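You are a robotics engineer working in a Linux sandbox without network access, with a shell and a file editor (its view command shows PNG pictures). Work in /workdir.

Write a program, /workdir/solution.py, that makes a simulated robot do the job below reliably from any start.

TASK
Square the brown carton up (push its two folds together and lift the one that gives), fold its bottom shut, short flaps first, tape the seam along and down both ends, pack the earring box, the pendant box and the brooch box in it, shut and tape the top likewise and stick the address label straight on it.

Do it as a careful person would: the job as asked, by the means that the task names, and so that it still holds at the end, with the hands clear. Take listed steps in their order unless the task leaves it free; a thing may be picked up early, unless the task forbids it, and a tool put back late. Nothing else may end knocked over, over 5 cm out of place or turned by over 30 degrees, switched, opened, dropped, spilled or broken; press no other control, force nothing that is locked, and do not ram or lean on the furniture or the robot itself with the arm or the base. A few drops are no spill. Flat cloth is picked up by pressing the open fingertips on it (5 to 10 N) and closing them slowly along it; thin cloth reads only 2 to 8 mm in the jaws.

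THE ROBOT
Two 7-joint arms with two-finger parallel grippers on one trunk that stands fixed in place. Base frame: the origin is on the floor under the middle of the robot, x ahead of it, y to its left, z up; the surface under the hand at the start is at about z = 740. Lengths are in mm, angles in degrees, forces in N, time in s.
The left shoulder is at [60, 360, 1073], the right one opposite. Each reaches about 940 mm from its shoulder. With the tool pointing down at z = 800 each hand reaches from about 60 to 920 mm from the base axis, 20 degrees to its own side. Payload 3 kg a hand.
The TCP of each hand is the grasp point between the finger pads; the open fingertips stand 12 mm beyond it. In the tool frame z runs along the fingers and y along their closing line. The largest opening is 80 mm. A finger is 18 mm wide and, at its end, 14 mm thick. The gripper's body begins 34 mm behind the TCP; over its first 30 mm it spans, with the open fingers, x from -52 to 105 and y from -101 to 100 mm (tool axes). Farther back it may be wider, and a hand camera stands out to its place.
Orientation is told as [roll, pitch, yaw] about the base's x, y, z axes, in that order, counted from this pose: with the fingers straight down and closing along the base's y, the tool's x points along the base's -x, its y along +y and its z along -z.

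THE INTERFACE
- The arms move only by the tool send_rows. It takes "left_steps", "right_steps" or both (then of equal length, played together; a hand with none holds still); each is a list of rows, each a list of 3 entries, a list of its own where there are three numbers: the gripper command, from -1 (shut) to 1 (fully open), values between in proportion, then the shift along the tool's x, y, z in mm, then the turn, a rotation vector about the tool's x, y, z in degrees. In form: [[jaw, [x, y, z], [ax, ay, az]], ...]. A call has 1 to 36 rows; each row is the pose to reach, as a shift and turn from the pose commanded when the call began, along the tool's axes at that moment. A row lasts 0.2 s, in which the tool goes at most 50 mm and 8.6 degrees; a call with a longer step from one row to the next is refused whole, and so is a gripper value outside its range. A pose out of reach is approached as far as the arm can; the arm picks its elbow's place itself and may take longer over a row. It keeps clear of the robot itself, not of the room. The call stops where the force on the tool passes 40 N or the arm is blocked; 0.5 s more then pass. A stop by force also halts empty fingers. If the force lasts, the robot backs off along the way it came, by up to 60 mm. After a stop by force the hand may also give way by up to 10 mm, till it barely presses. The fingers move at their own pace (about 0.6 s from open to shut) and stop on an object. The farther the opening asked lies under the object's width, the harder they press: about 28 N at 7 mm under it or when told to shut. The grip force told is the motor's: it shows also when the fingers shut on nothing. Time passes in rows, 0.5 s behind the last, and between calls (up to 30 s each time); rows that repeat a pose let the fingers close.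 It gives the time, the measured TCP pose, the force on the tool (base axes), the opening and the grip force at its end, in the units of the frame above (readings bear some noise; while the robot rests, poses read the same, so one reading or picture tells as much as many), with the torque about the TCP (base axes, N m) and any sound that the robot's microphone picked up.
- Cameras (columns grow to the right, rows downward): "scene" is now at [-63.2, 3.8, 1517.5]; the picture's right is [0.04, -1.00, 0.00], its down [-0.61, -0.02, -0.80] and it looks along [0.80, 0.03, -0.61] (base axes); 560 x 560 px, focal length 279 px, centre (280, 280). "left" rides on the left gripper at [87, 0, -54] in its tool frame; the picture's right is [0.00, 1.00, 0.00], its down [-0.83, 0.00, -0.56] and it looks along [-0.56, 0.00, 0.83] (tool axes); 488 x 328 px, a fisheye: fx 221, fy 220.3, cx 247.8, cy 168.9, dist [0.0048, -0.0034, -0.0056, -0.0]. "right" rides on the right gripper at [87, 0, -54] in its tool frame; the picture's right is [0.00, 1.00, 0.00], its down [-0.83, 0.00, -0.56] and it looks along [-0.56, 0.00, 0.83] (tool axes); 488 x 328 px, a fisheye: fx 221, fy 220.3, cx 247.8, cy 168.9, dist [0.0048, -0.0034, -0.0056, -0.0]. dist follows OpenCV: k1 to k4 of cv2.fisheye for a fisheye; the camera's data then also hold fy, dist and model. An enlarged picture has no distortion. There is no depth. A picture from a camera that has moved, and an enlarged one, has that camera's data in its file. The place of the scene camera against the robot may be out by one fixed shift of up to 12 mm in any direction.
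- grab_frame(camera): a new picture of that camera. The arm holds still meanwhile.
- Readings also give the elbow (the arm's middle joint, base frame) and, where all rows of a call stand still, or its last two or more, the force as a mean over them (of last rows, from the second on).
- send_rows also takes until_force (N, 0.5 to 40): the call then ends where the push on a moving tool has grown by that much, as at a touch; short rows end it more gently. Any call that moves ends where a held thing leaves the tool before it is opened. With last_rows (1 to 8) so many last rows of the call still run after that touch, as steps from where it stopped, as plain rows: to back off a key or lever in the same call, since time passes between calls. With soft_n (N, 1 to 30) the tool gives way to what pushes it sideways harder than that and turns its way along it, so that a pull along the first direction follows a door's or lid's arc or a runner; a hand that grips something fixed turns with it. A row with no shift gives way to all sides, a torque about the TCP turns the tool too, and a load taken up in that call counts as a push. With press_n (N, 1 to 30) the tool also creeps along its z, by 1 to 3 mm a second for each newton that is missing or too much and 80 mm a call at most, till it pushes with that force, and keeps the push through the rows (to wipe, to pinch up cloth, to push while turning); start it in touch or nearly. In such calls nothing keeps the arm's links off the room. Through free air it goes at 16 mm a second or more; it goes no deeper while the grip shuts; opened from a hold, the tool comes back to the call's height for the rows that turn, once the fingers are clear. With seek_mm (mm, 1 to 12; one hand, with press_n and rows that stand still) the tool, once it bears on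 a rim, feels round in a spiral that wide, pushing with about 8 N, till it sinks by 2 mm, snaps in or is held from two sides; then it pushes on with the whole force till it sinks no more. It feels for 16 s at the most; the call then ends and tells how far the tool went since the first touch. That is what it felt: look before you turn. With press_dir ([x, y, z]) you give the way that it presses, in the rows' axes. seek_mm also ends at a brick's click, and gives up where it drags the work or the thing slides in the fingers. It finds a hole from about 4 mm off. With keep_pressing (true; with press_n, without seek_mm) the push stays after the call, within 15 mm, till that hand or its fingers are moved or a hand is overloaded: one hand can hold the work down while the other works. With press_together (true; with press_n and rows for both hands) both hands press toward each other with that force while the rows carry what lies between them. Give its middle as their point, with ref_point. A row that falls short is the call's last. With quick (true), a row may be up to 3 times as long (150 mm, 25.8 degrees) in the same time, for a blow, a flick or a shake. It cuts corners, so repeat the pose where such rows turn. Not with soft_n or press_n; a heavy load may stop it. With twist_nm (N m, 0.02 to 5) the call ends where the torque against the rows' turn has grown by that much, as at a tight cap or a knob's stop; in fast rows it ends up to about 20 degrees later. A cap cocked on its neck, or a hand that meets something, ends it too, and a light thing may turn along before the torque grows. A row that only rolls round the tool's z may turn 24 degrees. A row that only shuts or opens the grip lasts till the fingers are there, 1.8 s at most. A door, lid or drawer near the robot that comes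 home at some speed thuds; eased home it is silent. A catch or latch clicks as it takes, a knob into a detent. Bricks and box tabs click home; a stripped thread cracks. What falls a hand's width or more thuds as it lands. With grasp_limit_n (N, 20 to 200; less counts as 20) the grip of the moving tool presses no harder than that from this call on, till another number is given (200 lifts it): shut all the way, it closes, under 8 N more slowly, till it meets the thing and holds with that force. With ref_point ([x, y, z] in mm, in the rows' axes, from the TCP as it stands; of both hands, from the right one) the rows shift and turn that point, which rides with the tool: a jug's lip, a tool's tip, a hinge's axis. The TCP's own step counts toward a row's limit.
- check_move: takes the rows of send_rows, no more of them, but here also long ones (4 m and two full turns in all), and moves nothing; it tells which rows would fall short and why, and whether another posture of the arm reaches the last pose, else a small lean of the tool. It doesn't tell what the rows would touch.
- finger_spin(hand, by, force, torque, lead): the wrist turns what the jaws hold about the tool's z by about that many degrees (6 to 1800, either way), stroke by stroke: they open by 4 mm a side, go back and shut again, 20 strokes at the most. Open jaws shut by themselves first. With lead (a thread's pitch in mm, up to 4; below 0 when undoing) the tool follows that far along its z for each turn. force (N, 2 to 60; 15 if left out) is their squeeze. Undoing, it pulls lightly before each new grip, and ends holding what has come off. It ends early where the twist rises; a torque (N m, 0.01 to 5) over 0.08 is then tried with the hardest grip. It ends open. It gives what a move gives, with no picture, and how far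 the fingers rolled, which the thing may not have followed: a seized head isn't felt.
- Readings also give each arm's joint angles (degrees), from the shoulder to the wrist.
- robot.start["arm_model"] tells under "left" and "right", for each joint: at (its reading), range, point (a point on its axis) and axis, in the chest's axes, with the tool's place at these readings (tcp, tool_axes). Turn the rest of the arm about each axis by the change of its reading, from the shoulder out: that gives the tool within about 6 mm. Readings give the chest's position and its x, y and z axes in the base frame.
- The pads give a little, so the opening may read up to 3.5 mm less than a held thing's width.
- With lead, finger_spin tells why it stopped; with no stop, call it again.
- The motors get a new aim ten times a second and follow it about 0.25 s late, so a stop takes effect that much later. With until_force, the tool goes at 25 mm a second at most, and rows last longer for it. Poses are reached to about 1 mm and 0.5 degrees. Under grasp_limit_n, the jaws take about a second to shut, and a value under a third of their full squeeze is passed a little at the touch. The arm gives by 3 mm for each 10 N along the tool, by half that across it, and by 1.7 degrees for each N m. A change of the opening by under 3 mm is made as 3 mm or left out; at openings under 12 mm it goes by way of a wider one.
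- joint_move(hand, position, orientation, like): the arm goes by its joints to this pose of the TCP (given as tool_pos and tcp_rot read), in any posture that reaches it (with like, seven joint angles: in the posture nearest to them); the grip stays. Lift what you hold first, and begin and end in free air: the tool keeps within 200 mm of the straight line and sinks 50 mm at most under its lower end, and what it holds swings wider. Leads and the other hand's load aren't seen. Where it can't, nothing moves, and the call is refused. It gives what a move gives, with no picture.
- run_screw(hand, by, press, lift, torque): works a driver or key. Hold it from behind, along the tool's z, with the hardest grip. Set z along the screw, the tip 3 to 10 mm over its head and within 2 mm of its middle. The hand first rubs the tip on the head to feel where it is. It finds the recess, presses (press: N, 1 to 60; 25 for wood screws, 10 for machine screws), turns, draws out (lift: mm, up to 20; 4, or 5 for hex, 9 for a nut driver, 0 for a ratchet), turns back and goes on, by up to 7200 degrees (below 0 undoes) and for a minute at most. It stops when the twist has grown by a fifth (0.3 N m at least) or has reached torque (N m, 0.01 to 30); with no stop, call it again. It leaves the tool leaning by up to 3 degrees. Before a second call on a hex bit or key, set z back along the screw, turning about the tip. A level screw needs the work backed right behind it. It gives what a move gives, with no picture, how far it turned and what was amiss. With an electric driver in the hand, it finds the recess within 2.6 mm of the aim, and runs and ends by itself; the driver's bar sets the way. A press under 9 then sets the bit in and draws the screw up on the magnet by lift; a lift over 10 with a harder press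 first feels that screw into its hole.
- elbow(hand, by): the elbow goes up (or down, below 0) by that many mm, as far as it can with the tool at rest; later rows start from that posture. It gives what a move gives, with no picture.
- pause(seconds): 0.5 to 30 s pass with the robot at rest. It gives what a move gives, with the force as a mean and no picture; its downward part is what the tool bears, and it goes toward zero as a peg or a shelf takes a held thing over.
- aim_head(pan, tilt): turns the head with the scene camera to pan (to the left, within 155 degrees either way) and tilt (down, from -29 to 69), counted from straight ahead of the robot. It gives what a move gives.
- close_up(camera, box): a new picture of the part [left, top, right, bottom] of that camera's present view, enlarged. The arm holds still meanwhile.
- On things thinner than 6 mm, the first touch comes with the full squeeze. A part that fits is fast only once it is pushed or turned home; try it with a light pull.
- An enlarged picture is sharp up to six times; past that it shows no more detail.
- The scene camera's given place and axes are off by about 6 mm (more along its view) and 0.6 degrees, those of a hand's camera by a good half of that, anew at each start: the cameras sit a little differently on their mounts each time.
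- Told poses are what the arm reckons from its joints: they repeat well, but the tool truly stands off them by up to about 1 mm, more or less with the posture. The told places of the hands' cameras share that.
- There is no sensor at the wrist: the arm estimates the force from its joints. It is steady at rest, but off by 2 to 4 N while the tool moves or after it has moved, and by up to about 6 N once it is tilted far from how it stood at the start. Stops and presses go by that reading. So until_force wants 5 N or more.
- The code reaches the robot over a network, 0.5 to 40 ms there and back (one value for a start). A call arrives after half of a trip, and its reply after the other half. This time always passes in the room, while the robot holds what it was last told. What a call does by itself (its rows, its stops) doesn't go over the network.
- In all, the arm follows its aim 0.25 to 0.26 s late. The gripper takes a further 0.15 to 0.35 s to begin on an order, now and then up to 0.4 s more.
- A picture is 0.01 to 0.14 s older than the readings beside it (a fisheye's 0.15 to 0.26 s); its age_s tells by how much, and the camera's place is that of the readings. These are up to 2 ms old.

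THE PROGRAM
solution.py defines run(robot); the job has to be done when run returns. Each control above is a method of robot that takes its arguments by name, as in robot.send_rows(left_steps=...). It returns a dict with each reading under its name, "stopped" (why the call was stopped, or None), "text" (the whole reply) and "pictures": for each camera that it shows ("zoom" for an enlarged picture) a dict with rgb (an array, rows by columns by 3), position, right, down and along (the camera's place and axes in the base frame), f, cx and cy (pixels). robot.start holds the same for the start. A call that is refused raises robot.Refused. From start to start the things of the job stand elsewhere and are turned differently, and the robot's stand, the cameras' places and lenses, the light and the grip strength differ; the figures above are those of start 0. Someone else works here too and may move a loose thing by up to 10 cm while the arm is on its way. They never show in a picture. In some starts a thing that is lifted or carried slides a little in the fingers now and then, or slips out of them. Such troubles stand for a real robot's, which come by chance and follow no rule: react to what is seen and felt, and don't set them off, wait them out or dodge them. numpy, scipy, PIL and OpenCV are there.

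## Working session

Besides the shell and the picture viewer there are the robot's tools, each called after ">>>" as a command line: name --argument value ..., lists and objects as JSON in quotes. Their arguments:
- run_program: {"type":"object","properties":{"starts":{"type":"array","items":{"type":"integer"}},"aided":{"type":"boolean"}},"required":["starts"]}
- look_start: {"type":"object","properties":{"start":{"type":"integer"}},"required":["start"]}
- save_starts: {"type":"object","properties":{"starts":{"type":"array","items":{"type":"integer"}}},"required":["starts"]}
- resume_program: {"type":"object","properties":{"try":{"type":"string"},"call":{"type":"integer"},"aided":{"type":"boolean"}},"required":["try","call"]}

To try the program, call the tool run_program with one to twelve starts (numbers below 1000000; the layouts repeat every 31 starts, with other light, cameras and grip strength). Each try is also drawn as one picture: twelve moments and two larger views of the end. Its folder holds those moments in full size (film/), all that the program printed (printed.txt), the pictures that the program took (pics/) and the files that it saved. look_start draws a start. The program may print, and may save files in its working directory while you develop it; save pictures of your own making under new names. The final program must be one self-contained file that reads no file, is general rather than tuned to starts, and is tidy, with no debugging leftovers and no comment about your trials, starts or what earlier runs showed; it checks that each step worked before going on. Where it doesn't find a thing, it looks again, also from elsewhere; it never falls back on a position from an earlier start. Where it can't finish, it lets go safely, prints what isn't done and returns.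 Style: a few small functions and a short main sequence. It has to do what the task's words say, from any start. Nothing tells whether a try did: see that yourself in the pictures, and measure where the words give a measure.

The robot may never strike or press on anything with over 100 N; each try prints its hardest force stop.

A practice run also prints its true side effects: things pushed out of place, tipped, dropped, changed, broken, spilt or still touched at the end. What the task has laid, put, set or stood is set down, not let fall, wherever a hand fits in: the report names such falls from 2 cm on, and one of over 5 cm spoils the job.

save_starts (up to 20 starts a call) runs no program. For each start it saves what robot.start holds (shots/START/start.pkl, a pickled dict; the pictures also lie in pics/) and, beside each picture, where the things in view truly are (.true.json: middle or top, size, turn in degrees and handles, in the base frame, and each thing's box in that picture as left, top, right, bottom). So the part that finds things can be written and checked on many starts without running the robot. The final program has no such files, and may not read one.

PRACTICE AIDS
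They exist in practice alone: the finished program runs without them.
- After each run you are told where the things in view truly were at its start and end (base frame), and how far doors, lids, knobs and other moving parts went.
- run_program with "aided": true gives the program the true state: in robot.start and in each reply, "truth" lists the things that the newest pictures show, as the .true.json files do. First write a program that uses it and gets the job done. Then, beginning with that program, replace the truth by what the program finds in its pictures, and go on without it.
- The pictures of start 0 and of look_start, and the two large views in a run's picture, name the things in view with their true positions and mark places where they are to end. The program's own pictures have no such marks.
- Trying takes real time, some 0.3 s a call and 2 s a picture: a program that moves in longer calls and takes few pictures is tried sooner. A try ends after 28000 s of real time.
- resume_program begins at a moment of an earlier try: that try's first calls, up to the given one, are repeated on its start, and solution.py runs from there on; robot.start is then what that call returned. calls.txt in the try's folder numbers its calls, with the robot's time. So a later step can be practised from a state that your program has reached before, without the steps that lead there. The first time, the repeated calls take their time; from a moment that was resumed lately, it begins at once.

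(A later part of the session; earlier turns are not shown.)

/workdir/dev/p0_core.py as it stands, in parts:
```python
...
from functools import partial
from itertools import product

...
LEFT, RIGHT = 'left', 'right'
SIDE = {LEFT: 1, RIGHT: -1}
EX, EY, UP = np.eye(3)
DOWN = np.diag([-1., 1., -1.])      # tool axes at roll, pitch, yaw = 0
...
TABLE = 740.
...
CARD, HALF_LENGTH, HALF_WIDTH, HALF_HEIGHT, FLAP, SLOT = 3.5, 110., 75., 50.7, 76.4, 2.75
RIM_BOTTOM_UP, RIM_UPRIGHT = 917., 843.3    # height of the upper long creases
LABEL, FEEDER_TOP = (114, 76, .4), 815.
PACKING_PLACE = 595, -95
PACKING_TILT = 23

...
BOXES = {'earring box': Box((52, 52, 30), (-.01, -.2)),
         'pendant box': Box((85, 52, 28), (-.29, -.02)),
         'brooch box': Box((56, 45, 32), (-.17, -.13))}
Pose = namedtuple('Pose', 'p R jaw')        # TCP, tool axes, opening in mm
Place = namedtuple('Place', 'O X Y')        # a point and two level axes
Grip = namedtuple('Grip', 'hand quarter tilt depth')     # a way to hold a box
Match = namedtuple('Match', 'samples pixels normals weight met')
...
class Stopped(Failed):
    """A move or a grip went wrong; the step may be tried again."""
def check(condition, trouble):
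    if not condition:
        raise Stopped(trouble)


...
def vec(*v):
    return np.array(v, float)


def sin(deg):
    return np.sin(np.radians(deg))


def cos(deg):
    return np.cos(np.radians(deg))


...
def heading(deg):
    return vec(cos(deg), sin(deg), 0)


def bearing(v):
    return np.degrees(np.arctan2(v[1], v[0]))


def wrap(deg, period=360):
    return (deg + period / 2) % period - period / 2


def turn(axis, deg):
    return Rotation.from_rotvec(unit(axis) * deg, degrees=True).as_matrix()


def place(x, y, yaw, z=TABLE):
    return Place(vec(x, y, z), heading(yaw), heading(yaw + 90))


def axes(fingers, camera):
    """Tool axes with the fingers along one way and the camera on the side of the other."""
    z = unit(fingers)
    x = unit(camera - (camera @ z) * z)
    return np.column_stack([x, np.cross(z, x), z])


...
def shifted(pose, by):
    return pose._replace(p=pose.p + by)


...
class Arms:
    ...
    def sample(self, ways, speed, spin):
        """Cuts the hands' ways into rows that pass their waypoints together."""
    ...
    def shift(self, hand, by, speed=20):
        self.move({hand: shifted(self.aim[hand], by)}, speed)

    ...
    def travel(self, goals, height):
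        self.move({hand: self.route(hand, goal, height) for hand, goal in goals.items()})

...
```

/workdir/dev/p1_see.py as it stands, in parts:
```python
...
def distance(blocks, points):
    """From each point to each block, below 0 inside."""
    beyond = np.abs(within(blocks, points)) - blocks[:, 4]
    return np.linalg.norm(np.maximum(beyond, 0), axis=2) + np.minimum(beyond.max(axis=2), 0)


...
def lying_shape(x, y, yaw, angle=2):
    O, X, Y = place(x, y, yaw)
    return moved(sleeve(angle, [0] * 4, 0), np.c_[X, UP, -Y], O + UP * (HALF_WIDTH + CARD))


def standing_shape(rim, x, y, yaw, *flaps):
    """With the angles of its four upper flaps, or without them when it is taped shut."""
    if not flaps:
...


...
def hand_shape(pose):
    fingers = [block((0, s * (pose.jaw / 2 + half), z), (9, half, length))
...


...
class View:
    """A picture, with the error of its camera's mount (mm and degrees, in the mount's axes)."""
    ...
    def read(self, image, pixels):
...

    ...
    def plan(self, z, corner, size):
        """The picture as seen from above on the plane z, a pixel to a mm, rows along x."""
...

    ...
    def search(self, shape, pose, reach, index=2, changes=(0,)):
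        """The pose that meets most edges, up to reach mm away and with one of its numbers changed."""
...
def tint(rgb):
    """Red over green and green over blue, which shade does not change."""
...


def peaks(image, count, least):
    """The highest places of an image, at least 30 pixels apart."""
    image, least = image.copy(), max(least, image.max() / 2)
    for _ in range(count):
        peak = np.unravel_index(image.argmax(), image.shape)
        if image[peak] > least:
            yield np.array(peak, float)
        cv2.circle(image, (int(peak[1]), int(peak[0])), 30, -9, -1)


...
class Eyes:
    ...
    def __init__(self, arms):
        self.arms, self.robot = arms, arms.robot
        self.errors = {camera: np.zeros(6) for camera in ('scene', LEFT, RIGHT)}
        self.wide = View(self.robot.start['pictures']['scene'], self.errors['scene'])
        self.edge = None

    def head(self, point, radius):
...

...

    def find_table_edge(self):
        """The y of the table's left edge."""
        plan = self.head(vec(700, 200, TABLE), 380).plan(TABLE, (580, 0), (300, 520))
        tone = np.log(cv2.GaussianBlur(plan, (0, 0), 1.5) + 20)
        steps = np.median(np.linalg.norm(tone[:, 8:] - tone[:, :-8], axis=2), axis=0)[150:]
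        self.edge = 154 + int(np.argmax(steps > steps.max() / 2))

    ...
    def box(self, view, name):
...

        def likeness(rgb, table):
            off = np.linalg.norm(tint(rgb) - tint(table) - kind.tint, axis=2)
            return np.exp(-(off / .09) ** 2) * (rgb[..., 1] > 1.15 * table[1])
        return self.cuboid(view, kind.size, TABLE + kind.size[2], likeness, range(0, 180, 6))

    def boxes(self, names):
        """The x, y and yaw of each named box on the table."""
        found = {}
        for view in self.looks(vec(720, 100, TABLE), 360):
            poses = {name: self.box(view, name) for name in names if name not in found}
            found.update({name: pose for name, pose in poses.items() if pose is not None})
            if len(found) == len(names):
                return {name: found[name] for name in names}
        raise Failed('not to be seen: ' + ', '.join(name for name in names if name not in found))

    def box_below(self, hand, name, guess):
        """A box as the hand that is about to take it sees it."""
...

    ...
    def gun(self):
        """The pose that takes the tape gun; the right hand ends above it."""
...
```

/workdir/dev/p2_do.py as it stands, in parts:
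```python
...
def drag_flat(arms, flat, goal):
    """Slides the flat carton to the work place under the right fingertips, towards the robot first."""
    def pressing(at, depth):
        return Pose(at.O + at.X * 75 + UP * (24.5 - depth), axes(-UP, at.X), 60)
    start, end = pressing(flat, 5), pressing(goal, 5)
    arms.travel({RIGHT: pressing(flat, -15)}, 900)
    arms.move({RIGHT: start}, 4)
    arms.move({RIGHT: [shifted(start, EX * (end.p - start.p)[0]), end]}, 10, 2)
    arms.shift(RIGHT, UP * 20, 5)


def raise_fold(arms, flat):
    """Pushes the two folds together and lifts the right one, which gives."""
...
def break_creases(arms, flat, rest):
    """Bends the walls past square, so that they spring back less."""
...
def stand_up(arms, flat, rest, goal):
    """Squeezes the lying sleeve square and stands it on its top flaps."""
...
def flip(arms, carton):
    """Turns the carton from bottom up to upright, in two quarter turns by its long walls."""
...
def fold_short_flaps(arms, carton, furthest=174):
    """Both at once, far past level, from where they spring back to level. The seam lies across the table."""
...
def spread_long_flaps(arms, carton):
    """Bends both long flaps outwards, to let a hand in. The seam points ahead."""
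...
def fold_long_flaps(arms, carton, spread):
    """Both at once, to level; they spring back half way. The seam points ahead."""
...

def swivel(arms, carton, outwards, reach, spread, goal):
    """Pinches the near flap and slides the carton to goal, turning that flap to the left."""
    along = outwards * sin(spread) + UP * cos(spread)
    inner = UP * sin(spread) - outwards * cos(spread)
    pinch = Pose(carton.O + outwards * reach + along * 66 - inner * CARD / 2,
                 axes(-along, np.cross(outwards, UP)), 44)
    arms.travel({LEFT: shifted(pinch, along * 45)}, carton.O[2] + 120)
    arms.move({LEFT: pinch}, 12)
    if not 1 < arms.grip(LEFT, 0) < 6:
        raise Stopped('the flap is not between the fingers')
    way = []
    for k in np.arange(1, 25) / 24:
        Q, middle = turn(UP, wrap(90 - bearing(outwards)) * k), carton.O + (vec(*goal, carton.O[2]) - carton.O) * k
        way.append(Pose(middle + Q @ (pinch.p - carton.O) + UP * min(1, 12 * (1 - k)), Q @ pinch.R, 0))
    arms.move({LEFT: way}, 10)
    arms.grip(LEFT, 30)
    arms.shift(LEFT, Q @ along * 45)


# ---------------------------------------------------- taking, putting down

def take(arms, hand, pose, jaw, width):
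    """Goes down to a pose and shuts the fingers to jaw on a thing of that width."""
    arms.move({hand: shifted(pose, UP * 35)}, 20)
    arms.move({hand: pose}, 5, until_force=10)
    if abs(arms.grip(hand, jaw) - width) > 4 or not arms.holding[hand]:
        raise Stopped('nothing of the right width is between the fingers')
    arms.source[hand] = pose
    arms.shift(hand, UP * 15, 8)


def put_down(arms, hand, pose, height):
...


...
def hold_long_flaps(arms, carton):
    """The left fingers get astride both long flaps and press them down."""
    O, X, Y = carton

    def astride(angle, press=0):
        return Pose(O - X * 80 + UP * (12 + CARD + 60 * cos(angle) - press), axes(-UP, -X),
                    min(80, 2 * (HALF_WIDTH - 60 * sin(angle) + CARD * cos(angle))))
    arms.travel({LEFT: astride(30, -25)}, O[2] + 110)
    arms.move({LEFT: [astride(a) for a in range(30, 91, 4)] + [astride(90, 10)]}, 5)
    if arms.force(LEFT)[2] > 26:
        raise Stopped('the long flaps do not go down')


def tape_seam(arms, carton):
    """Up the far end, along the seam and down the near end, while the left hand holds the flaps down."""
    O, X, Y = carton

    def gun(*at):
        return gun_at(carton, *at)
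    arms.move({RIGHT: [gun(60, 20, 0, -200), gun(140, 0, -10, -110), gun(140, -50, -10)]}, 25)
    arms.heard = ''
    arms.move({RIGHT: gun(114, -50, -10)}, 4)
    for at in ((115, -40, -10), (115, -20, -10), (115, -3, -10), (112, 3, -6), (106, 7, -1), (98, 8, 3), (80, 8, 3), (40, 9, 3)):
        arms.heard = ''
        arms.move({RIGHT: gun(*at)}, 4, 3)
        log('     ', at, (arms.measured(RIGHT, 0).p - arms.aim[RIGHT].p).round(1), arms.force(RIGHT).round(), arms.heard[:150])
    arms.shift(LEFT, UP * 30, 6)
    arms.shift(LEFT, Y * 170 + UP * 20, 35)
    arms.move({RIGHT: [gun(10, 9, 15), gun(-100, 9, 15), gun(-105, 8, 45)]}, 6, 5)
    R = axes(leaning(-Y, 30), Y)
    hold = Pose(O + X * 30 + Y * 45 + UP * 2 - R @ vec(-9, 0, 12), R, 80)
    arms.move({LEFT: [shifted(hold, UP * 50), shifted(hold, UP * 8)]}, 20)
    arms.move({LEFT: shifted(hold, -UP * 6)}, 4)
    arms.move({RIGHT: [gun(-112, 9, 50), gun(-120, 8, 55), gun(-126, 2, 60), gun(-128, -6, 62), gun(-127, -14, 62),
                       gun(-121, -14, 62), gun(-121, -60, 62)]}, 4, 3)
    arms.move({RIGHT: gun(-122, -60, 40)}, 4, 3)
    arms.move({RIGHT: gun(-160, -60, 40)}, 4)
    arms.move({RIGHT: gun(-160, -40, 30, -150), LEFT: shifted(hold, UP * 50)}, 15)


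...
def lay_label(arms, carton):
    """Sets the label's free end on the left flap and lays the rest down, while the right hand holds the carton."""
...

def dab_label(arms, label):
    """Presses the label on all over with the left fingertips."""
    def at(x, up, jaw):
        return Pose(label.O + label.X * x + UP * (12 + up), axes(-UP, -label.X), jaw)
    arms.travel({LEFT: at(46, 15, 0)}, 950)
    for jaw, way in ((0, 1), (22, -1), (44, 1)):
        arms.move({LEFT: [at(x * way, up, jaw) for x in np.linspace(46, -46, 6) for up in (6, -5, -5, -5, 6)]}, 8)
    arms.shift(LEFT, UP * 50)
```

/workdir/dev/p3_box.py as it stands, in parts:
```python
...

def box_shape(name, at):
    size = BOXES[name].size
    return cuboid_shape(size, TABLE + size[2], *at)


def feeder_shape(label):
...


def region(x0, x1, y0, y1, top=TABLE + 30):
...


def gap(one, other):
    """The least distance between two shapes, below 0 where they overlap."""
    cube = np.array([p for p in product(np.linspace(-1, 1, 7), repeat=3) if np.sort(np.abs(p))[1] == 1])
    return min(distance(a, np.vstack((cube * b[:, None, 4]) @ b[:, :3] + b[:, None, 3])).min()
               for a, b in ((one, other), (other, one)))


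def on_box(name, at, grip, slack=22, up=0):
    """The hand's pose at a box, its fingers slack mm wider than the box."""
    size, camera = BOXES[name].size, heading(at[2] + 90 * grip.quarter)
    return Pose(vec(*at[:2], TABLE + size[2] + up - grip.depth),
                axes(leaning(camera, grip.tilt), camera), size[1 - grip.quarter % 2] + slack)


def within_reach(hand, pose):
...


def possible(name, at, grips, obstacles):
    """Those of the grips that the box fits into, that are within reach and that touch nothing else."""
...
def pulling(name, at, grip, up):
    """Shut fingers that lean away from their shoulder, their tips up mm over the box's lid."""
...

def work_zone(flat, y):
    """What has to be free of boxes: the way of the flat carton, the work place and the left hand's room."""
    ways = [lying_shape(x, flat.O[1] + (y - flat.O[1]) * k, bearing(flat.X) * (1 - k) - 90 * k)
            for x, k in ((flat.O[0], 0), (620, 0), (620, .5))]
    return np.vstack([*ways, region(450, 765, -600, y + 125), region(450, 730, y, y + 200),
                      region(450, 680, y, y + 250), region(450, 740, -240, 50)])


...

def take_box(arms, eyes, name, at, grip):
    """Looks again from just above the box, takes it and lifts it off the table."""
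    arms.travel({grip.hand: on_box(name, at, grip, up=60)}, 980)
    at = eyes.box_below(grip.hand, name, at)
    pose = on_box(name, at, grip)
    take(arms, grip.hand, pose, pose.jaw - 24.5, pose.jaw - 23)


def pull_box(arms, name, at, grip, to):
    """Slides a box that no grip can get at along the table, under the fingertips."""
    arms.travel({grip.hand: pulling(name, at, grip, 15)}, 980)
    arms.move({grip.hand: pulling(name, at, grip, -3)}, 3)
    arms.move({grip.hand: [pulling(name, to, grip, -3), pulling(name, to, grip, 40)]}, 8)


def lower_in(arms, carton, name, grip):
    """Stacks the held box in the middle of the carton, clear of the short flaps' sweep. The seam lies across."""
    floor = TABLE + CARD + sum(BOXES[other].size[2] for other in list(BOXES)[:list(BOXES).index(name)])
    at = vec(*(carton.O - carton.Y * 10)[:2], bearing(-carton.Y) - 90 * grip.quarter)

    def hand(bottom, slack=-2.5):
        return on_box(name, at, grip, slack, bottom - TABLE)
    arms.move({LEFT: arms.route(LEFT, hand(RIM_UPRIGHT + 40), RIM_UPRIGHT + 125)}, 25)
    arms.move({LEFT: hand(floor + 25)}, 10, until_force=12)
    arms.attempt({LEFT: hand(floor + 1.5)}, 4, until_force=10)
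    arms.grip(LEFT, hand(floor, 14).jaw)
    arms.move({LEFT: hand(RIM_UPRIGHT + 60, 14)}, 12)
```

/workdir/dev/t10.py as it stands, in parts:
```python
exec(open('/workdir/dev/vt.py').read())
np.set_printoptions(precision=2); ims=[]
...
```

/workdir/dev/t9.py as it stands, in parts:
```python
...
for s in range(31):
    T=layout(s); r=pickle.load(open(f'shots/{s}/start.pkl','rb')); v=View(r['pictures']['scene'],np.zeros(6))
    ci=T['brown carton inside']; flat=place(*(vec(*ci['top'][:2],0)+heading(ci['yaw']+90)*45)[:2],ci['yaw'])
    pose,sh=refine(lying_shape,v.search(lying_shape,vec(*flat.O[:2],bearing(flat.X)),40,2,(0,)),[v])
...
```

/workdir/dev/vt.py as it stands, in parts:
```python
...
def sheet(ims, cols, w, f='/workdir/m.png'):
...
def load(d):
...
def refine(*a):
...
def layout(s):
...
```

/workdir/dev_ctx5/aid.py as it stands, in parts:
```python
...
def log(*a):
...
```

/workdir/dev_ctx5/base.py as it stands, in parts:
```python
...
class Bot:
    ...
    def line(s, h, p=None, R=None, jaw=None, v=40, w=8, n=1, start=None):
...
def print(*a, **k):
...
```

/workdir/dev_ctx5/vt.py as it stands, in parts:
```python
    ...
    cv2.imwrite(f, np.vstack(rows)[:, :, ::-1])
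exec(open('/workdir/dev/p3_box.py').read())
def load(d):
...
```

View /workdir/m.png

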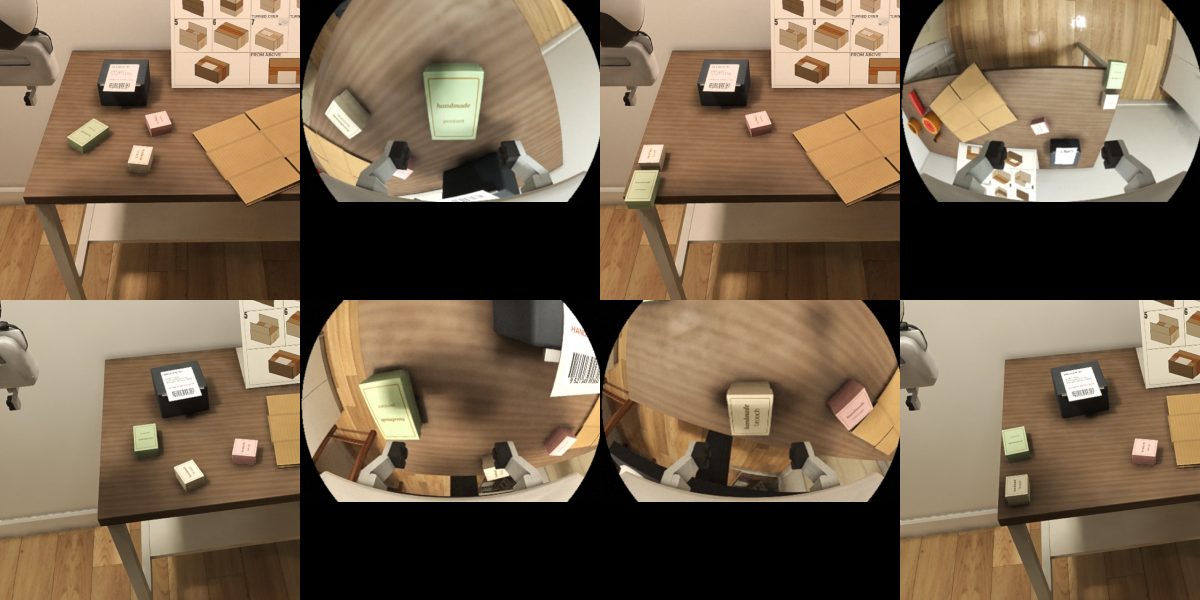

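```bash
cd /workdir && cat > dev/t11.py <<'EOF'
exec(open('/workdir/dev/vt.py').read())
ims=[]
for s in range(31):
    T=layout(s); r=pickle.load(open(f'shots/{s}/start.pkl','rb')); v=View(r['pictures']['scene'],np.zeros(6))
    ci=T['brown carton inside']; flat=place(*(vec(*ci['top'][:2],0)+heading(ci['yaw']+90)*45)[:2],ci['yaw'])
    pose,sh=refine(lying_shape,v.search(lying_shape,vec(*flat.O[:2],bearing(flat.X)),40,2,(0,)),[v])
    v.error[:2]=flat.O[:2]-pose[:2]
    if s in (1,6,9,14,18,19,22,25):
        p=v.plan(TABLE,(440,-750),(560,1250))[::-1,::-1].astype(np.uint8).copy()
        for x in (520,560): cv2.line(p,(0,1000-x),(1250,1000-x),(0,255,255),1)
        cv2.putText(p,str(s),(10,50),0,2,(255,0,0),3); ims.append(p)
sheet(ims,2,600)
EOF
python3 dev/t11.py
```

```text
(no output)
```

View /workdir/m.png

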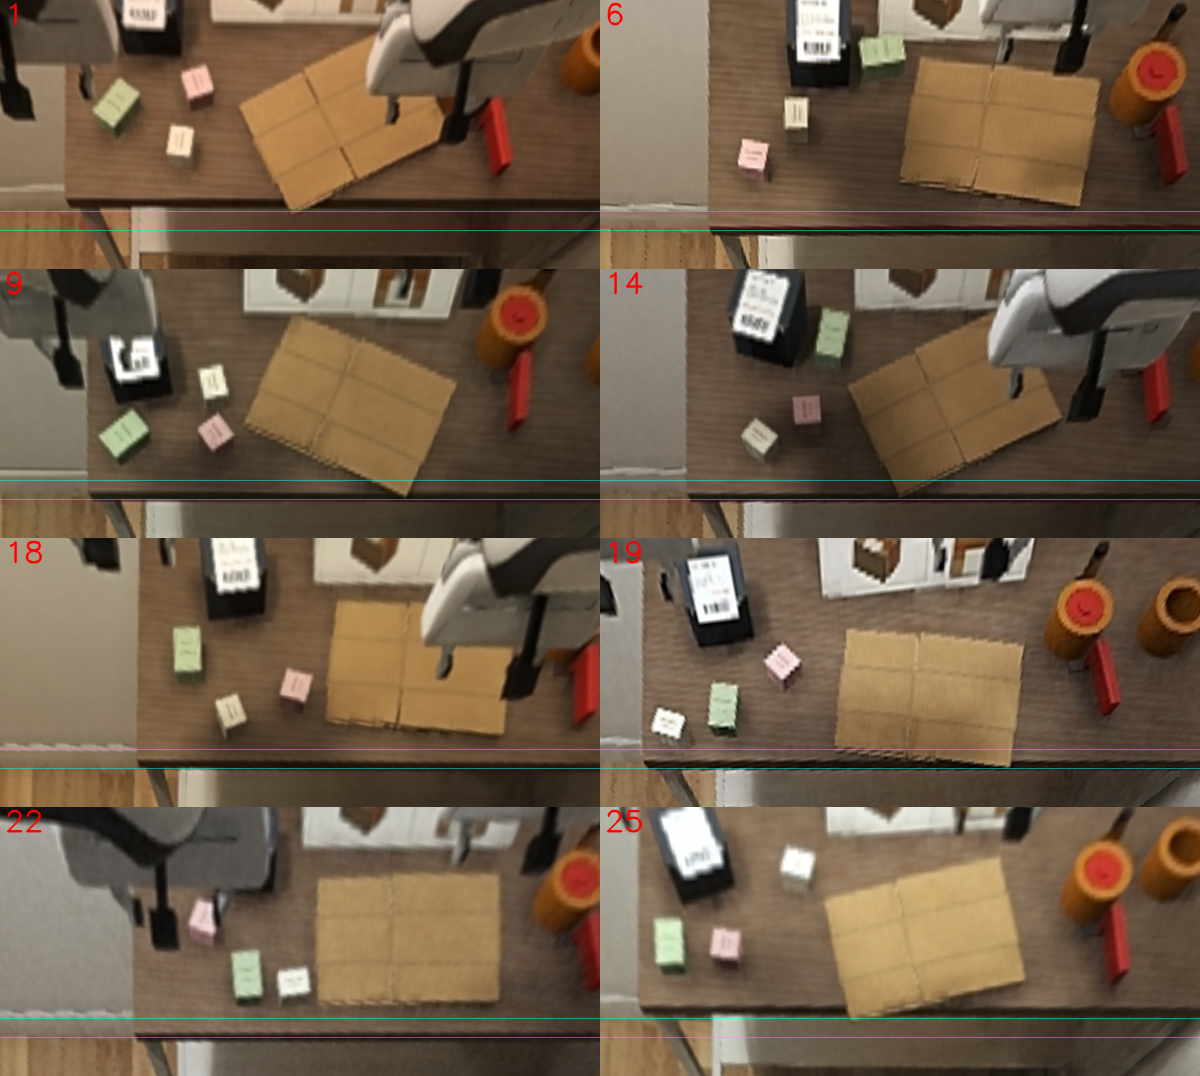

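```bash
cd /workdir && cat > dev/t11.py <<'EOF'
exec(open('/workdir/dev/vt.py').read())
out={}
for s in range(31):
    T=layout(s); r=pickle.load(open(f'shots/{s}/start.pkl','rb')); v=View(r['pictures']['scene'],np.zeros(6))
    ci=T['brown carton inside']; flat=place(*(vec(*ci['top'][:2],0)+heading(ci['yaw']+90)*45)[:2],ci['yaw'])
    pose,sh=refine(lying_shape,v.search(lying_shape,vec(*flat.O[:2],bearing(flat.X)),40,2,(0,)),[v])
    v.error[:2]=flat.O[:2]-pose[:2]
    res=[]
    for y0,w in ((-600,750),(-700,200),(0,160)):
        tone=np.log(cv2.GaussianBlur(v.plan(TABLE,(470,y0),(200,w)),(0,0),1.5)+20).mean(axis=2)
        steps=np.median(tone[8:]-tone[:-8],axis=1)
        res.append(474+int(steps.argmax()))
    plan = v.plan(TABLE, (600, 0), (100, 520))
    tone = np.log(cv2.GaussianBlur(plan, (0, 0), 1.5) + 20)
    steps = np.median(np.linalg.norm(tone[:, 8:] - tone[:, :-8], axis=2), axis=0)[150:]
    e=154 + int(np.argmax(steps > steps.max() / 2))
    g=T.get('red tape gun'); L=T['address label']
    print(s,res,e,'carton',flat.O[:2].round(),round(ci['yaw']),'gun',g and np.round(g['centre'][:2]),'label',np.round(L['centre'][:2]),round(L['yaw']+90))
EOF
python3 dev/t11.py
```

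```text
0 [531, 532, 530] 229 carton [ 730. -188.] -104 gun [ 725. -541.] label [804.  21.] 0
1 [584, 584, 584] 361 carton [ 710. -148.] -64 gun [ 766. -484.] label [908. 179.] -2
2 [534, 537, 532] 233 carton [ 669. -182.] -97 gun None label [852.  97.] -4
3 [531, 536, 531] 265 carton [ 680. -186.] -74 gun None label [879.  11.] -8
4 [530, 539, 527] 363 carton [ 715. -120.] -90 gun None label [840. 135.] 0
5 [528, 527, 528] 223 carton [ 715. -270.] -90 gun None label [840. -15.] 0
6 [528, 530, 527] 154 carton [ 730. -254.] -99 gun [ 749. -621.] label [840.  35.] 0
7 [533, 531, 533] 194 carton [ 715. -220.] -90 gun None label [840.  35.] 0
8 [533, 526, 536] 154 carton [ 744. -186.] -96 gun None label [869.  86.] 14
9 [534, 533, 534] 192 carton [ 740. -159.] -114 gun None label [747. 199.] 11
10 [583, 584, 582] 195 carton [ 686. -142.] -77 gun None label [894. 125.] -20
11 [532, 532, 532] 211 carton [ 669. -186.] -97 gun [ 755. -617.] label [772.  64.] 3
12 [583, 581, 585] 358 carton [ 714. -146.] -79 gun None label [882. 154.] -18
13 [532, 534, 528] 362 carton [ 715. -120.] -90 gun [ 749. -521.] label [840. 135.] 0
14 [531, 531, 531] 196 carton [ 683. -167.] -65 gun None label [827. 145.] -17
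15 [583, 583, 581] 357 carton [ 674. -142.] -82 gun None label [895. 163.] -22
16 [530, 531, 528] 220 carton [ 673. -306.] -87 gun None label [858.  -4.] 1
17 [533, 532, 534] 226 carton [ 691. -157.] -94 gun [ 777. -512.] label [812. 129.] 13
18 [532, 531, 535] 209 carton [ 731. -296.] -95 gun None label [856.  11.] 7
19 [535, 535, 535] 212 carton [ 668. -108.] -96 gun [ 760. -494.] label [801. 240.] 11
20 [530, 538, 529] 206 carton [ 650. -165.] -91 gun None label [841. 148.] 7
21 [531, 533, 532] 310 carton [ 643. -160.] -92 gun None label [873.  54.] -4
22 [527, 528, 526] 218 carton [ 715. -270.] -90 gun None label [840. -15.] 0
23 [581, 579, 583] 316 carton [ 705. -203.] -77 gun None label [838. 142.] 7
24 [525, 526, 526] 367 carton [706. -97.] -88 gun None label [840. 135.] 0
25 [581, 581, 582] 415 carton [ 698. -101.] -77 gun [ 767. -522.] label [828. 275.] 21
26 [532, 532, 533] 185 carton [ 715. -172.] -94 gun None label [828.  80.] 25
27 [531, 531, 530] 166 carton [ 690. -201.] -103 gun None label [852. 137.] 18
28 [531, 530, 532] 204 carton [ 680. -154.] -84 gun None label [828. 102.] 15
29 [531, 529, 533] 417 carton [ 651. -111.] -82 gun None label [857. 222.] 10
30 [530, 528, 531] 313 carton [ 715. -170.] -90 gun None label [840.  85.] 0
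```

```bash
cd /workdir && cat > dev/t12.py <<'EOF'
exec(open('/workdir/dev/vt.py').read())
class Mock(Arms):
    def __init__(s):
        s.aim={h:Pose(vec(540,SIDE[h]*400-90,1040),DOWN,80) for h in SIDE}; s.holding=dict.fromkeys(SIDE,False); s.source={}; s.heard=''; s.worst={}; s.now={'left_gripper_force':9,'right_gripper_force':9}
    def force(s,h): return vec(0,0,24)
    def grip(s,h,j): s.aim[h]=s.aim[h]._replace(jaw=j); s.holding[h]=True; return 3
    def attempt(s,ways,speed=35,spin=6,**o):
        ways={h:[w] if isinstance(w,Pose) else list(w) for h,w in ways.items()}
        for h,path in s.sample(ways,speed,spin).items():
            for p in path: s.worst[h]=max(s.worst.get(h,0),np.linalg.norm(p.p-p.R[:,2]*210-vec(60,SIDE[h]*360,1073)))
            s.aim[h]=path[-1]
def steps(x,y):
    B,U=RIM_BOTTOM_UP,RIM_UPRIGHT; flat=place(x-10,y,-90); ac=place(x+10,y,-90,B); ah=place(x,y,0,B); up=place(x,y,0,U)
    def tape(a,c): hold_long_flaps(a,c); a.aim[RIGHT]=Pose(vec(620,-520,1000),DOWN,0); tape_seam(a,c)
    return dict(raise_=lambda a:raise_fold(a,flat),brk=lambda a:break_creases(a,flat,24),stand=lambda a:stand_up(a,flat,75,(x+10,y)),short=lambda a:fold_short_flaps(a,ac),
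      swiv=lambda a:swivel(a,ac,-ac.Y,75,0,(x,y)),long=lambda a:fold_long_flaps(a,ah,0),tape=lambda a:tape(a,ah),flip=lambda a:flip(a,ah),spread=lambda a:spread_long_flaps(a,up),
      long2=lambda a:fold_long_flaps(a,up,46),tape2=lambda a:tape(a,up),lay=lambda a:lay_label(a,up),dab=lambda a:dab_label(a,up._replace(O=up.O+EY*35)))
s=open('dev/p2_do.py').read()
for x,y in ((630,-180),(630,-130),(680,-180),(680,-130),(680,-100),(680,-70),(680,-40)):
    out=[]
    for n,f in steps(x,y).items():
        a=Mock()
        try: f(a)
        except Stopped as e: pass
        out.append('%s %d/%d'%(n,a.worst.get(LEFT,0),a.worst.get(RIGHT,0)))
    print(x,y,*out,sep=' | ')
for x,y in ((595,-95),(640,-95),(640,-60),(640,-30),(630,-40)):
    out=[]; c=place(x,y,-90,RIM_UPRIGHT)
    for n in BOXES:
        a=Mock(); lower_in(a,c,n,Grip(LEFT,0,23,4)); out.append(int(a.worst[LEFT]))
    a=Mock(); fold_short_flaps(a,c); print(x,y,out,a.worst)
EOF
sed -i '/^        log(/d' dev/p2_do.py; python3 dev/t12.py
```

```text
630 | -180 | raise_ 716/578 | brk 667/624 | stand 690/685 | short 684/617 | swiv 758/0 | long 666/613 | tape 747/789 | flip 689/661 | spread 658/584 | long2 674/614 | tape2 734/791 | lay 631/649 | dab 801/0
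630 | -130 | raise_ 687/572 | brk 642/606 | stand 676/673 | short 659/604 | swiv 723/0 | long 644/602 | tape 712/782 | flip 672/651 | spread 635/577 | long2 652/601 | tape2 698/784 | lay 592/653 | dab 770/0
680 | -180 | raise_ 756/627 | brk 709/669 | stand 735/731 | short 727/664 | swiv 792/0 | long 711/661 | tape 781/839 | flip 733/707 | spread 702/633 | long2 718/662 | tape2 768/840 | lay 662/698 | dab 840/0
680 | -130 | raise_ 729/621 | brk 686/653 | stand 722/720 | short 703/652 | swiv 763/0 | long 690/651 | tape 747/832 | flip 718/698 | spread 680/627 | long2 697/650 | tape2 734/833 | lay 625/702 | dab 811/0
680 | -100 | raise_ 713/619 | brk 674/645 | stand 716/715 | short 690/646 | swiv 747/0 | long 679/646 | tape 728/829 | flip 710/694 | spread 669/625 | long2 686/645 | tape2 715/835 | lay 603/706 | dab 794/0
680 | -70 | raise_ 699/625 | brk 663/642 | stand 711/711 | short 679/642 | swiv 732/0 | long 669/643 | tape 709/831 | flip 704/692 | spread 659/628 | long2 677/647 | tape2 703/837 | lay 582/711 | dab 779/0
680 | -40 | raise_ 685/632 | brk 653/652 | stand 707/708 | short 668/646 | swiv 718/0 | long 660/643 | tape 696/834 | flip 698/691 | spread 650/632 | long2 668/651 | tape2 693/840 | lay 562/717 | dab 764/0
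595 -95 [766, 763, 763] {'left': np.float64(605.9057947013182), 'right': np.float64(547.1496598443576)}
640 -95 [802, 800, 800] {'left': np.float64(645.9851639570649), 'right': np.float64(591.2256339738631)}
640 -60 [783, 780, 780] {'left': np.float64(631.7130626412288), 'right': np.float64(595.9361458597401)}
640 -30 [767, 764, 764] {'left': np.float64(620.7906391201556), 'right': np.float64(602.8434836958191)}
630 -40 [764, 761, 761] {'left': np.float64(615.0131241824529), 'right': np.float64(590.7284829234675)}
```

```bash
cd /workdir
python3 - <<'EOF'
def rep(a,b):
    global s
    assert s.count(a)==1,(s.count(a),a); s=s.replace(a,b)
s=open('dev/p0_core.py').read()
rep("PACKING_PLACE = 595, -95\n","")
rep("Grip = namedtuple(","Table = namedtuple('Table', 'front left')   # the x and the y of two edges\nGrip = namedtuple(")
open('dev/p0_core.py','w').write(s)

s=open('dev/p1_see.py').read()
rep("        self.edge = None\n","        self.table = None\n")
a=s.index('    def find_table_edge'); b=s.index('    def boxes(self')
s=s[:a]+'''    def find_table(self):
        """The near and the left edge of the table."""
        plan = self.head(vec(680, 150, TABLE), 400).plan(TABLE, (470, -50), (450, 570))
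        tone = np.log(cv2.GaussianBlur(plan, (0, 0), 1.5) + 20)
        front = 4 + int(np.median((tone[8:200, :220] - tone[:192, :220]).mean(axis=2), axis=1).argmax())
        steps = np.median(np.linalg.norm(tone[front:, 208:] - tone[front:, 200:-8], axis=2), axis=0)
        self.table = Table(470 + front, 154 + int(np.argmax(steps > steps.max() / 2)))

    def cuboid(self, view, size, top, likeness, turns):
        """The x, y and yaw of a cuboid with the right edges and the right colour on its top, or None."""
        corner, shape = vec(self.table.front, -280), partial(cuboid_shape, size, top)
        wood = view.plan(TABLE, corner + (20, 280), (320, 180)).reshape(-1, 3)
        plan = cv2.GaussianBlur(view.plan(top, corner, (450, self.table.left + 262)), (0, 0), 1.5)
        like = likeness(plan, np.median(wood[wood.any(axis=1)], axis=0)).astype(np.float32)
        inner, outer = (cv2.blur(like, (int(side),) * 2, borderType=cv2.BORDER_CONSTANT)
                        for side in (min(size[:2]) * .7, max(size[:2]) * 2.4))
        best = .58, None
        for peak in peaks((inner - outer)[:380], 6, .12):
            pose, share = refine(shape, view.search(shape, vec(*corner + peak, 0), 20, 2, turns), [view])
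            colour = view.read(inner, (pose[:2] - corner)[None, None, ::-1])[0, 0]
            best = max(best, (share * min(1, 2.5 * colour), pose), key=lambda fit: fit[0])
        return best[1]

    def box(self, view, name):
        kind = BOXES[name]

        def likeness(rgb, wood):
            red, green = tint(wood) + kind.tint
            expected = np.minimum(rgb[..., 2:] * np.exp([red + green, green, 0]), 255)
            off = np.linalg.norm(tint(rgb) - tint(expected), axis=2)
            return np.exp(-(off / .11) ** 2) * (rgb[..., 1] > 1.15 * wood[1])
        return self.cuboid(view, kind.size, TABLE + kind.size[2], likeness, range(0, 180, 6))

'''+s[b:]
rep('''        def likeness(rgb, table):
            return rgb.min(axis=2) > 1.9 * table[1]
''','''        def likeness(rgb, wood):
            return rgb.min(axis=2) > min(1.9 * wood[1], 225)
''')
rep("max(least, image.max() / 2)","max(least, image.max() / 3)")
open('dev/p1_see.py','w').write(s)

s=open('dev/p2_do.py').read()
a=s.index('def swivel'); b=s.index('# ---------------------------------------------------- taking')
s=s[:a]+'''def swivel(arms, carton, flaps, goal):
    """Pinches the flap that is to face left and slides the carton to goal."""
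    sides = [-carton.Y, carton.X, carton.Y, -carton.X]
    across = int(abs(goal.X[1]) > .7)
    n = max((across, across + 2), key=lambda n: sides[n] @ heading(135))
    along = UP * cos(flaps[n]) - sides[n] * sin(flaps[n])
    crease = carton.O + sides[n] * ((HALF_WIDTH, HALF_LENGTH)[across] + CARD / 2) - UP * 3.9 * across
    pinch = Pose(crease + along * 66, axes(-along, np.cross(sides[n], UP)), 44)
    arms.travel({LEFT: shifted(pinch, along * 45)}, carton.O[2] + 120)
    arms.move({LEFT: pinch}, 12)
    check(1 < arms.grip(LEFT, 0) < 6, 'the flap is not between the fingers')
    angle, way = wrap(bearing(-goal.X if across else goal.Y) - bearing(sides[n])), []
    for k in np.arange(1, 25) / 24:
        Q, middle = turn(UP, angle * k), carton.O + (goal.O - carton.O) * k
        way.append(Pose(middle + Q @ (pinch.p - carton.O) + UP * min(1, 12 * (1 - k)), Q @ pinch.R, 0))
    arms.move({LEFT: way}, 10)
    arms.grip(LEFT, 30)
    arms.shift(LEFT, Q @ along * 45)


'''+s[b:]
rep('''    if abs(arms.grip(hand, jaw) - width) > 4 or not arms.holding[hand]:
        raise Stopped('nothing of the right width is between the fingers')
''','''    check(abs(arms.grip(hand, jaw) - width) < 4 and arms.holding[hand], 'the fingers hold nothing of the right width')
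''')
rep('''    if arms.force(LEFT)[2] > 26:
        raise Stopped('the long flaps do not go down')
''','''    check(arms.force(LEFT)[2] < 26, 'the long flaps do not go down')
''')
a=s.index("    arms.move({RIGHT: [gun(60, 20, 0, -200)"); b=s.index("    arms.shift(LEFT, UP * 30, 6)")
s=s[:a]+'''    arms.move({RIGHT: [gun(60, 20, 0, -200), gun(134, 0, -10, -110), gun(134, -47, -10)]}, 25)
    arms.move({RIGHT: gun(114, -47, -10)}, 4)
    arms.heard = ''
    arms.move({RIGHT: [gun(115, -40, -10), gun(115, -3, -10)]}, 4)
    check('rip' in arms.heard, 'no tape comes off the roll')
    arms.move({RIGHT: [gun(112, 3, -6), gun(106, 7, -1), gun(98, 8, 3), gun(40, 9, 3)]}, 4, 3)
'''+s[b:]
rep("gun(-121, -14, 62), gun(-121, -60, 62)]","gun(-121, -14, 62), gun(-121, -52, 62)]")
rep("gun(-122, -60, 40)","gun(-122, -52, 40)")
rep("gun(-160, -60, 40)","gun(-160, -52, 40)")
a=s.index('def dab_label')
s=s[:a]+s[a:].replace('LEFT','RIGHT').replace('left fingertips','right fingertips')
open('dev/p2_do.py','w').write(s)

s=open('dev/p3_box.py').read()
a=s.index('def gap'); b=s.index('def on_box')
s=s[:a]+'''def gap(one, other):
    """The least distance between two shapes up to 20 mm, below 0 where they overlap."""
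    other = other[(distance(other, one[:, 3]).T < np.linalg.norm(one[:, 4], axis=1) + 20).any(axis=1)]
    return min(distance(a, (CUBE_EDGES * b[:, None, 4] @ b[:, :3] + b[:, None, 3]).reshape(-1, 3)).min(initial=20)
               for a, b in ((one, other), (other, one)))


'''+s[b:]
s=s.replace('''
def box_shape(name, at):''','''
CUBE_EDGES = np.array([p for p in product(np.linspace(-1, 1, 7), repeat=3) if np.sort(np.abs(p))[1] == 1])


def box_shape(name, at):''',1)
a=s.index('def work_zone'); b=s.index('def take_box')
s=s[:a]+'''class Places:
    """Where the carton is worked on: far enough onto the table not to tip, and within both hands' reach."""

    def __init__(self, table, gun):
        x, further = table.front + 100, table.front - 530
        y = max(-180 + .8 * further, (gun.p - gun.R[:, 0] * 77 + gun.R[:, 1] * 25)[1] + 347)
        self.flat = place(x - 10, y, -90)
        self.across = place(x + 10, y, -90, RIM_BOTTOM_UP)
        self.ahead = partial(place, x, y, -4 - further / 6)
        self.packing = place(x - 38, -98 + 1.4 * further, -90, RIM_UPRIGHT)

    def packing_zone(self):
        x, y, _ = self.packing.O
        return region(0, x + 85, y - 145, y + 115)

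    def work_zone(self, flat):
        """What has to be free of boxes: the way of the flat carton, the work places and the left hand's room."""
        x, y, _ = self.flat.O
        ways = [lying_shape(at, flat.O[1] + (y - flat.O[1]) * k, bearing(flat.X) * (1 - k) - 90 * k)
                for at, k in ((flat.O[0], 0), (x, 0), (x, .5))]
        lean = self.ahead().Y[0]
        return np.vstack([*ways, region(0, x + 145, -600, y + 125), region(0, x + 110 + 180 * lean, y, y + 200),
                          region(0, x + 60, y, y + 250), region(0, self.packing.O[0] + 145, y, self.packing.O[1] + 145)])


class Layout:
    """Plans how to get the boxes out of a zone and to where they can be picked up for packing."""

    def __init__(self, arms, table, label, carton, packing, zone):
        self.arms, self.table, self.zone = arms, table, zone
        fixed = [feeder_shape(label), region(table.front + 400, 1200, -600, 600, 1000)]
        self.now = np.vstack([*fixed, carton])
        self.later = np.vstack([*fixed, standing_shape(RIM_UPRIGHT, *packing.O[:2], -90, -46, 0, -46, 0)])

    def packing_grips(self, name, boxes):
        order = list(BOXES)
        rest = [box_shape(other, boxes[other]) for other in order[order.index(name) + 1:] if other in boxes]
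        grips = [Grip(LEFT, quarter, PACKING_TILT, 4 if order.index(name) else 0) for quarter in (0, 2, 1, 3)]
        return possible(name, boxes[name], grips, np.vstack([self.later, *rest]))

    def fault(self, name, boxes):
        """2 for a box in the zone, 1 for one that cannot be picked up for packing, else 0."""
        return 2 if gap(box_shape(name, boxes[name]), self.zone) < 0 else 1 - any(self.packing_grips(name, boxes))

    def faults(self, boxes):
        return sum(self.fault(name, boxes) for name in boxes)

    def obstacles(self, name, boxes):
        return np.vstack([self.now] + [box_shape(*other) for other in boxes.items() if other[0] != name])

    def spots(self, name, boxes):
        """Free places and turns for a box, those with room about them and far to the left first."""
        front, left = self.table
        taken = np.vstack([self.obstacles(name, boxes), self.zone, region(0, 1200, left, 900), region(0, front, -600, 900)])
        grid = np.array([(x, y, TABLE + 15) for x in range(front + 40, 830, 10) for y in range(left - 40, -60, -10)])
        room = distance(taken, grid).min(axis=1)
        for n in np.argsort(-np.minimum(room, 42) - grid[:, 1] / 20 + grid[:, 0] / 200):
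            turned = (vec(*grid[n, :2], yaw) for yaw in (0, 90, 180, 270, 45, 135, 225, 315) if room[n] > 32)
            yield from (at for at in turned if gap(box_shape(name, at), taken) > 10)

    def carrying_grips(self, name, boxes):
        grips = [Grip(hand, quarter, tilt, 6 - tilt / 8) for hand, tilt, quarter in product(SIDE, (0, 25, 45), range(4))]
        return list(possible(name, boxes[name], grips, self.obstacles(name, boxes)))

    def carries(self, boxes, perfect):
        """Each box, grip and new place that lessen the faults, or leave none that the box has a part in."""
        faults = self.faults(boxes)
        for name in sorted(boxes, key=lambda name: -BOXES[name].size[0]):
            grips = self.carrying_grips(name, boxes)
            without = self.faults({other: at for other, at in boxes.items() if other != name})
            for to in self.spots(name, boxes) if grips and without < faults else ():
                for grip in possible(name, to, grips, self.obstacles(name, boxes)):
                    if self.faults({**boxes, name: to}) > (without if perfect else faults - 1):
                        break
                    yield carry_box, name, grip, to, [on_box(name, at, grip, up=up)
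                                                      for at in (boxes[name], to) for up in (80, 0, 80)]

    def pulls(self, boxes):
        """Each misplaced box that no grip gets at, way to press on it and place to slide it to, the best first."""
        found, stuck = [], [name for name in boxes if self.fault(name, boxes) and not self.carrying_grips(name, boxes)]
        for far, name, way, (quarter, tilt), hand in product((70, 35), stuck, (150, 180, 120, 210, 90),
                                                             ((0, 10), (0, 42), (1, 35), (3, 35)), SIDE):
            grip, path = Grip(hand, quarter, tilt, 0), boxes[name] + np.linspace(0, far, 5)[:, None] * heading(way)
            hands = [pulling(name, at, grip, 0) for at in path]
            shapes = np.vstack([box_shape(name, at) for at in path[1:]] + [hand_shape(pose) for pose in hands[1:]])
            if (path[-1][0] > self.table.front + 55 and path[-1][1] < self.table.left - 55
                    and within_reach(hand, hands[0]) and gap(shapes, self.obstacles(name, boxes)) > 2):
                found.append((pull_box, name, grip, path[-1], [shifted(hands[0], UP * 80), *hands]))
        yield from sorted(found, key=lambda pull: not self.carrying_grips(pull[1], {**boxes, pull[1]: pull[3]}))

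    def next_move(self, boxes):
        """The best move that the arm can make, or None."""
        for kind in (self.carries(boxes, True), self.pulls(boxes), self.carries(boxes, False)):
            for move, name, grip, to, way in islice(kind, 25):
                if self.arms.reaches(grip.hand, way):
                    return move, name, grip, to
        return None


'''+s[b:]
a=s.index('def pull_box'); b=s.index('def lower_in')
s=s[:a]+'''def carry_box(arms, eyes, name, at, grip, to):
    take_box(arms, eyes, name, at, grip)
    put_down(arms, grip.hand, on_box(name, to, grip), 870)


def pull_box(arms, eyes, name, at, grip, to):
    """Slides a box that no grip can get at along the table, under the fingertips."""
    arms.travel({grip.hand: pulling(name, at, grip, 50)}, 980)
    eyes.box_below(grip.hand, name, at)
    arms.move({grip.hand: pulling(name, at, grip, 12)}, 15)
    arms.move({grip.hand: pulling(name, at, grip, -3)}, 3)
    arms.move({grip.hand: [pulling(name, to, grip, -3), pulling(name, to, grip, 40)]}, 8)


'''+s[b:]
open('dev/p3_box.py','w').write(s)
s=open('dev/p0_core.py').read()
rep("from itertools import product","from itertools import islice, product")
open('dev/p0_core.py','w').write(s)
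EOF
cat > dev/t5.py <<'EOF'
exec(open('/workdir/dev/vt.py').read())
E0 = [304,360,309,259,367,222,261,262,309,309,359,295,363,369,316,352,220,361,211,405,322,305,220,316,365,415,310,304,316,420,315]
ims = []
def draw(im, blocks, col):
    for b in blocks:
        pts = np.array([b[3] + (np.array(s) * b[4]) @ b[:3] for s in product((-1, 1), repeat=3)])
        h = cv2.convexHull(np.c_[450 - pts[:, 1], 1000 - pts[:, 0]].astype(np.int32) // 2); cv2.polylines(im, [h], True, col, 1)
class A:
    def reaches(s,*a): return True
for s in map(int, sys.argv[1:]) if sys.argv[1:] else range(31):
    T = layout(s); t0 = time.time(); table = Table(582 if s in (1,10,12,15,23,25) else 530, E0[s])
    ci = T['brown carton inside']; flat = place(*(vec(*ci['top'][:2], 0) + heading(ci['yaw'] + 90) * 45)[:2], ci['yaw'])
    L = T['address label']; label = place(*L['centre'][:2], L['yaw'] + 90, 815)
    boxes = {n: vec(*T[n]['centre'][:2], T[n]['yaw'] + 90 * (n == 'pendant box')) for n in BOXES}
    gy = T['red tape gun']['centre'][1] if 'red tape gun' in T else table.left - 304 - 541
    P = Places(table, Pose(vec(700, gy - 16, 769), DOWN, 0))
    fixed = np.vstack([feeder_shape(label), lying_shape(*flat.O[:2], bearing(flat.X))])
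    zone = P.work_zone(flat); out = []
    im = np.zeros((260, 400, 3), np.uint8); draw(im, zone, (60, 60, 60)); draw(im, fixed, (200, 150, 50)); draw(im, region(table.front, 1100, -600, table.left), (255,255,255))
    for n in boxes: draw(im, box_shape(n, boxes[n]), (255, 60, 60))
    def arrange(lay):
        for it in range(9):
            q = lay.next_move(boxes)
            if not q: break
            f, n, g, to = q; out.append('%s:%s%s%d' % (n[:3], 'PULL' * (f is pull_box), g.hand[0], g.tilt)); boxes[n] = to
        f = [lay.fault(n, boxes) for n in boxes]
        if any(f): out.append('LEFT%s' % f)
    arrange(Layout(A(), table, label, lying_shape(*flat.O[:2], bearing(flat.X)), P.packing, zone))
    for n in boxes: draw(im, box_shape(n, boxes[n]), (60, 255, 60))
    out.append('|'); arrange(Layout(A(), table, label, lying_shape(*P.flat.O[:2], -90), P.packing, P.work_zone(P.flat)))
    for n in BOXES:
        out.append('|'); lay = Layout(A(), table, label, standing_shape(RIM_UPRIGHT, *P.packing.O[:2], -90, -46, 0, -46, 0), P.packing, P.packing_zone()); arrange(lay)
        if lay.fault(n, boxes): out.append('FAIL')
        del boxes[n]
    cv2.putText(im, str(s), (360, 20), 0, .6, (255, 255, 255)); ims.append(im)
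    print(s, int(P.flat.O[1]), *out, '%.0fs' % (time.time() - t0), flush=True)
sheet(ims, 3, 400) if len(ims) < 10 else sheet(ims, 5, 240)
EOF
python3 dev/t5.py
```

```text
0 -180 ear:l0 | | | | 0s
1 -128 pen:l0 bro:l0 ear:l25 | | | | 0s
2 -180 bro:l45 ear:l0 | | | | 0s
3 -180 bro:l0 ear:l0 | | | | 0s
4 -122 bro:l0 | | | | 0s
5 -180 ear:l0 bro:PULLl10 bro:l0 | | | | 2s
6 -180 bro:l25 pen:PULLr35 pen:r45 | | | | 1s
7 -180 bro:l25 ear:l0 | | | | 0s
8 -180 bro:l25 ear:l0 | | | | 0s
9 -180 bro:r45 ear:l25 pen:PULLl10 LEFT[0, 1, 0] | LEFT[0, 1, 0] | LEFT[0, 1, 0] | LEFT[1, 0] FAIL | 2s
10 -130 bro:l0 ear:l0 | | | | 0s
11 -180 ear:l25 | | | | 1s
12 -126 bro:l0 pen:PULLl10 pen:l0 | | | | 1s
13 -165 bro:l0 | | | | 0s
14 -173 ear:l0 pen:PULLr42 pen:PULLr10 pen:l0 | | | | 2s
15 -137 bro:l25 ear:l0 pen:PULLl10 pen:l0 | | | | 1s
16 -180 pen:l0 bro:r25 ear:l0 | | | | 0s
17 -156 bro:l0 ear:l0 | | | | 0s
18 -180 pen:l0 bro:l0 ear:l0 | | | | 0s
19 -138 ear:l0 | | | | 0s
20 -167 bro:l0 pen:PULLl10 pen:l0 | | | | 1s
21 -180 pen:PULLl10 | | | | 1s
22 -180 pen:l25 bro:l0 ear:l25 | | | | 0s
23 -138 pen:l0 ear:PULLl10 ear:l0 bro:PULLr42 bro:l45 | | | | 3s
24 -124 pen:l45 ear:l0 | | | | 0s
25 -138 bro:l25 | | | | 1s
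26 -179 pen:l0 bro:l0 ear:l0 | | | | 0s
27 -180 bro:l0 pen:PULLl10 | | | | 1s
28 -173 ear:l0 pen:PULLl10 pen:l0 | | | | 1s
29 -69 bro:l0 pen:PULLr42 pen:l0 | | | | 1s
30 -174 ear:l0 bro:PULLl10 | | | | 1s
```

```bash
cd /workdir && python3 dev/t5.py 9 5 12 21 20 27 23 30 15
```

```text
9 -180 bro:r45 ear:l25 pen:PULLl10 LEFT[0, 1, 0] | LEFT[0, 1, 0] | LEFT[0, 1, 0] | LEFT[1, 0] FAIL | 2s
5 -180 ear:l0 bro:PULLl10 bro:l0 | | | | 2s
12 -126 bro:l0 pen:PULLl10 pen:l0 | | | | 1s
21 -180 pen:PULLl10 | | | | 1s
20 -167 bro:l0 pen:PULLl10 pen:l0 | | | | 1s
27 -180 bro:l0 pen:PULLl10 | | | | 1s
23 -138 pen:l0 ear:PULLl10 ear:l0 bro:PULLr42 bro:l45 | | | | 3s
30 -174 ear:l0 bro:PULLl10 | | | | 1s
15 -137 bro:l25 ear:l0 pen:PULLl10 pen:l0 | | | | 1s
```

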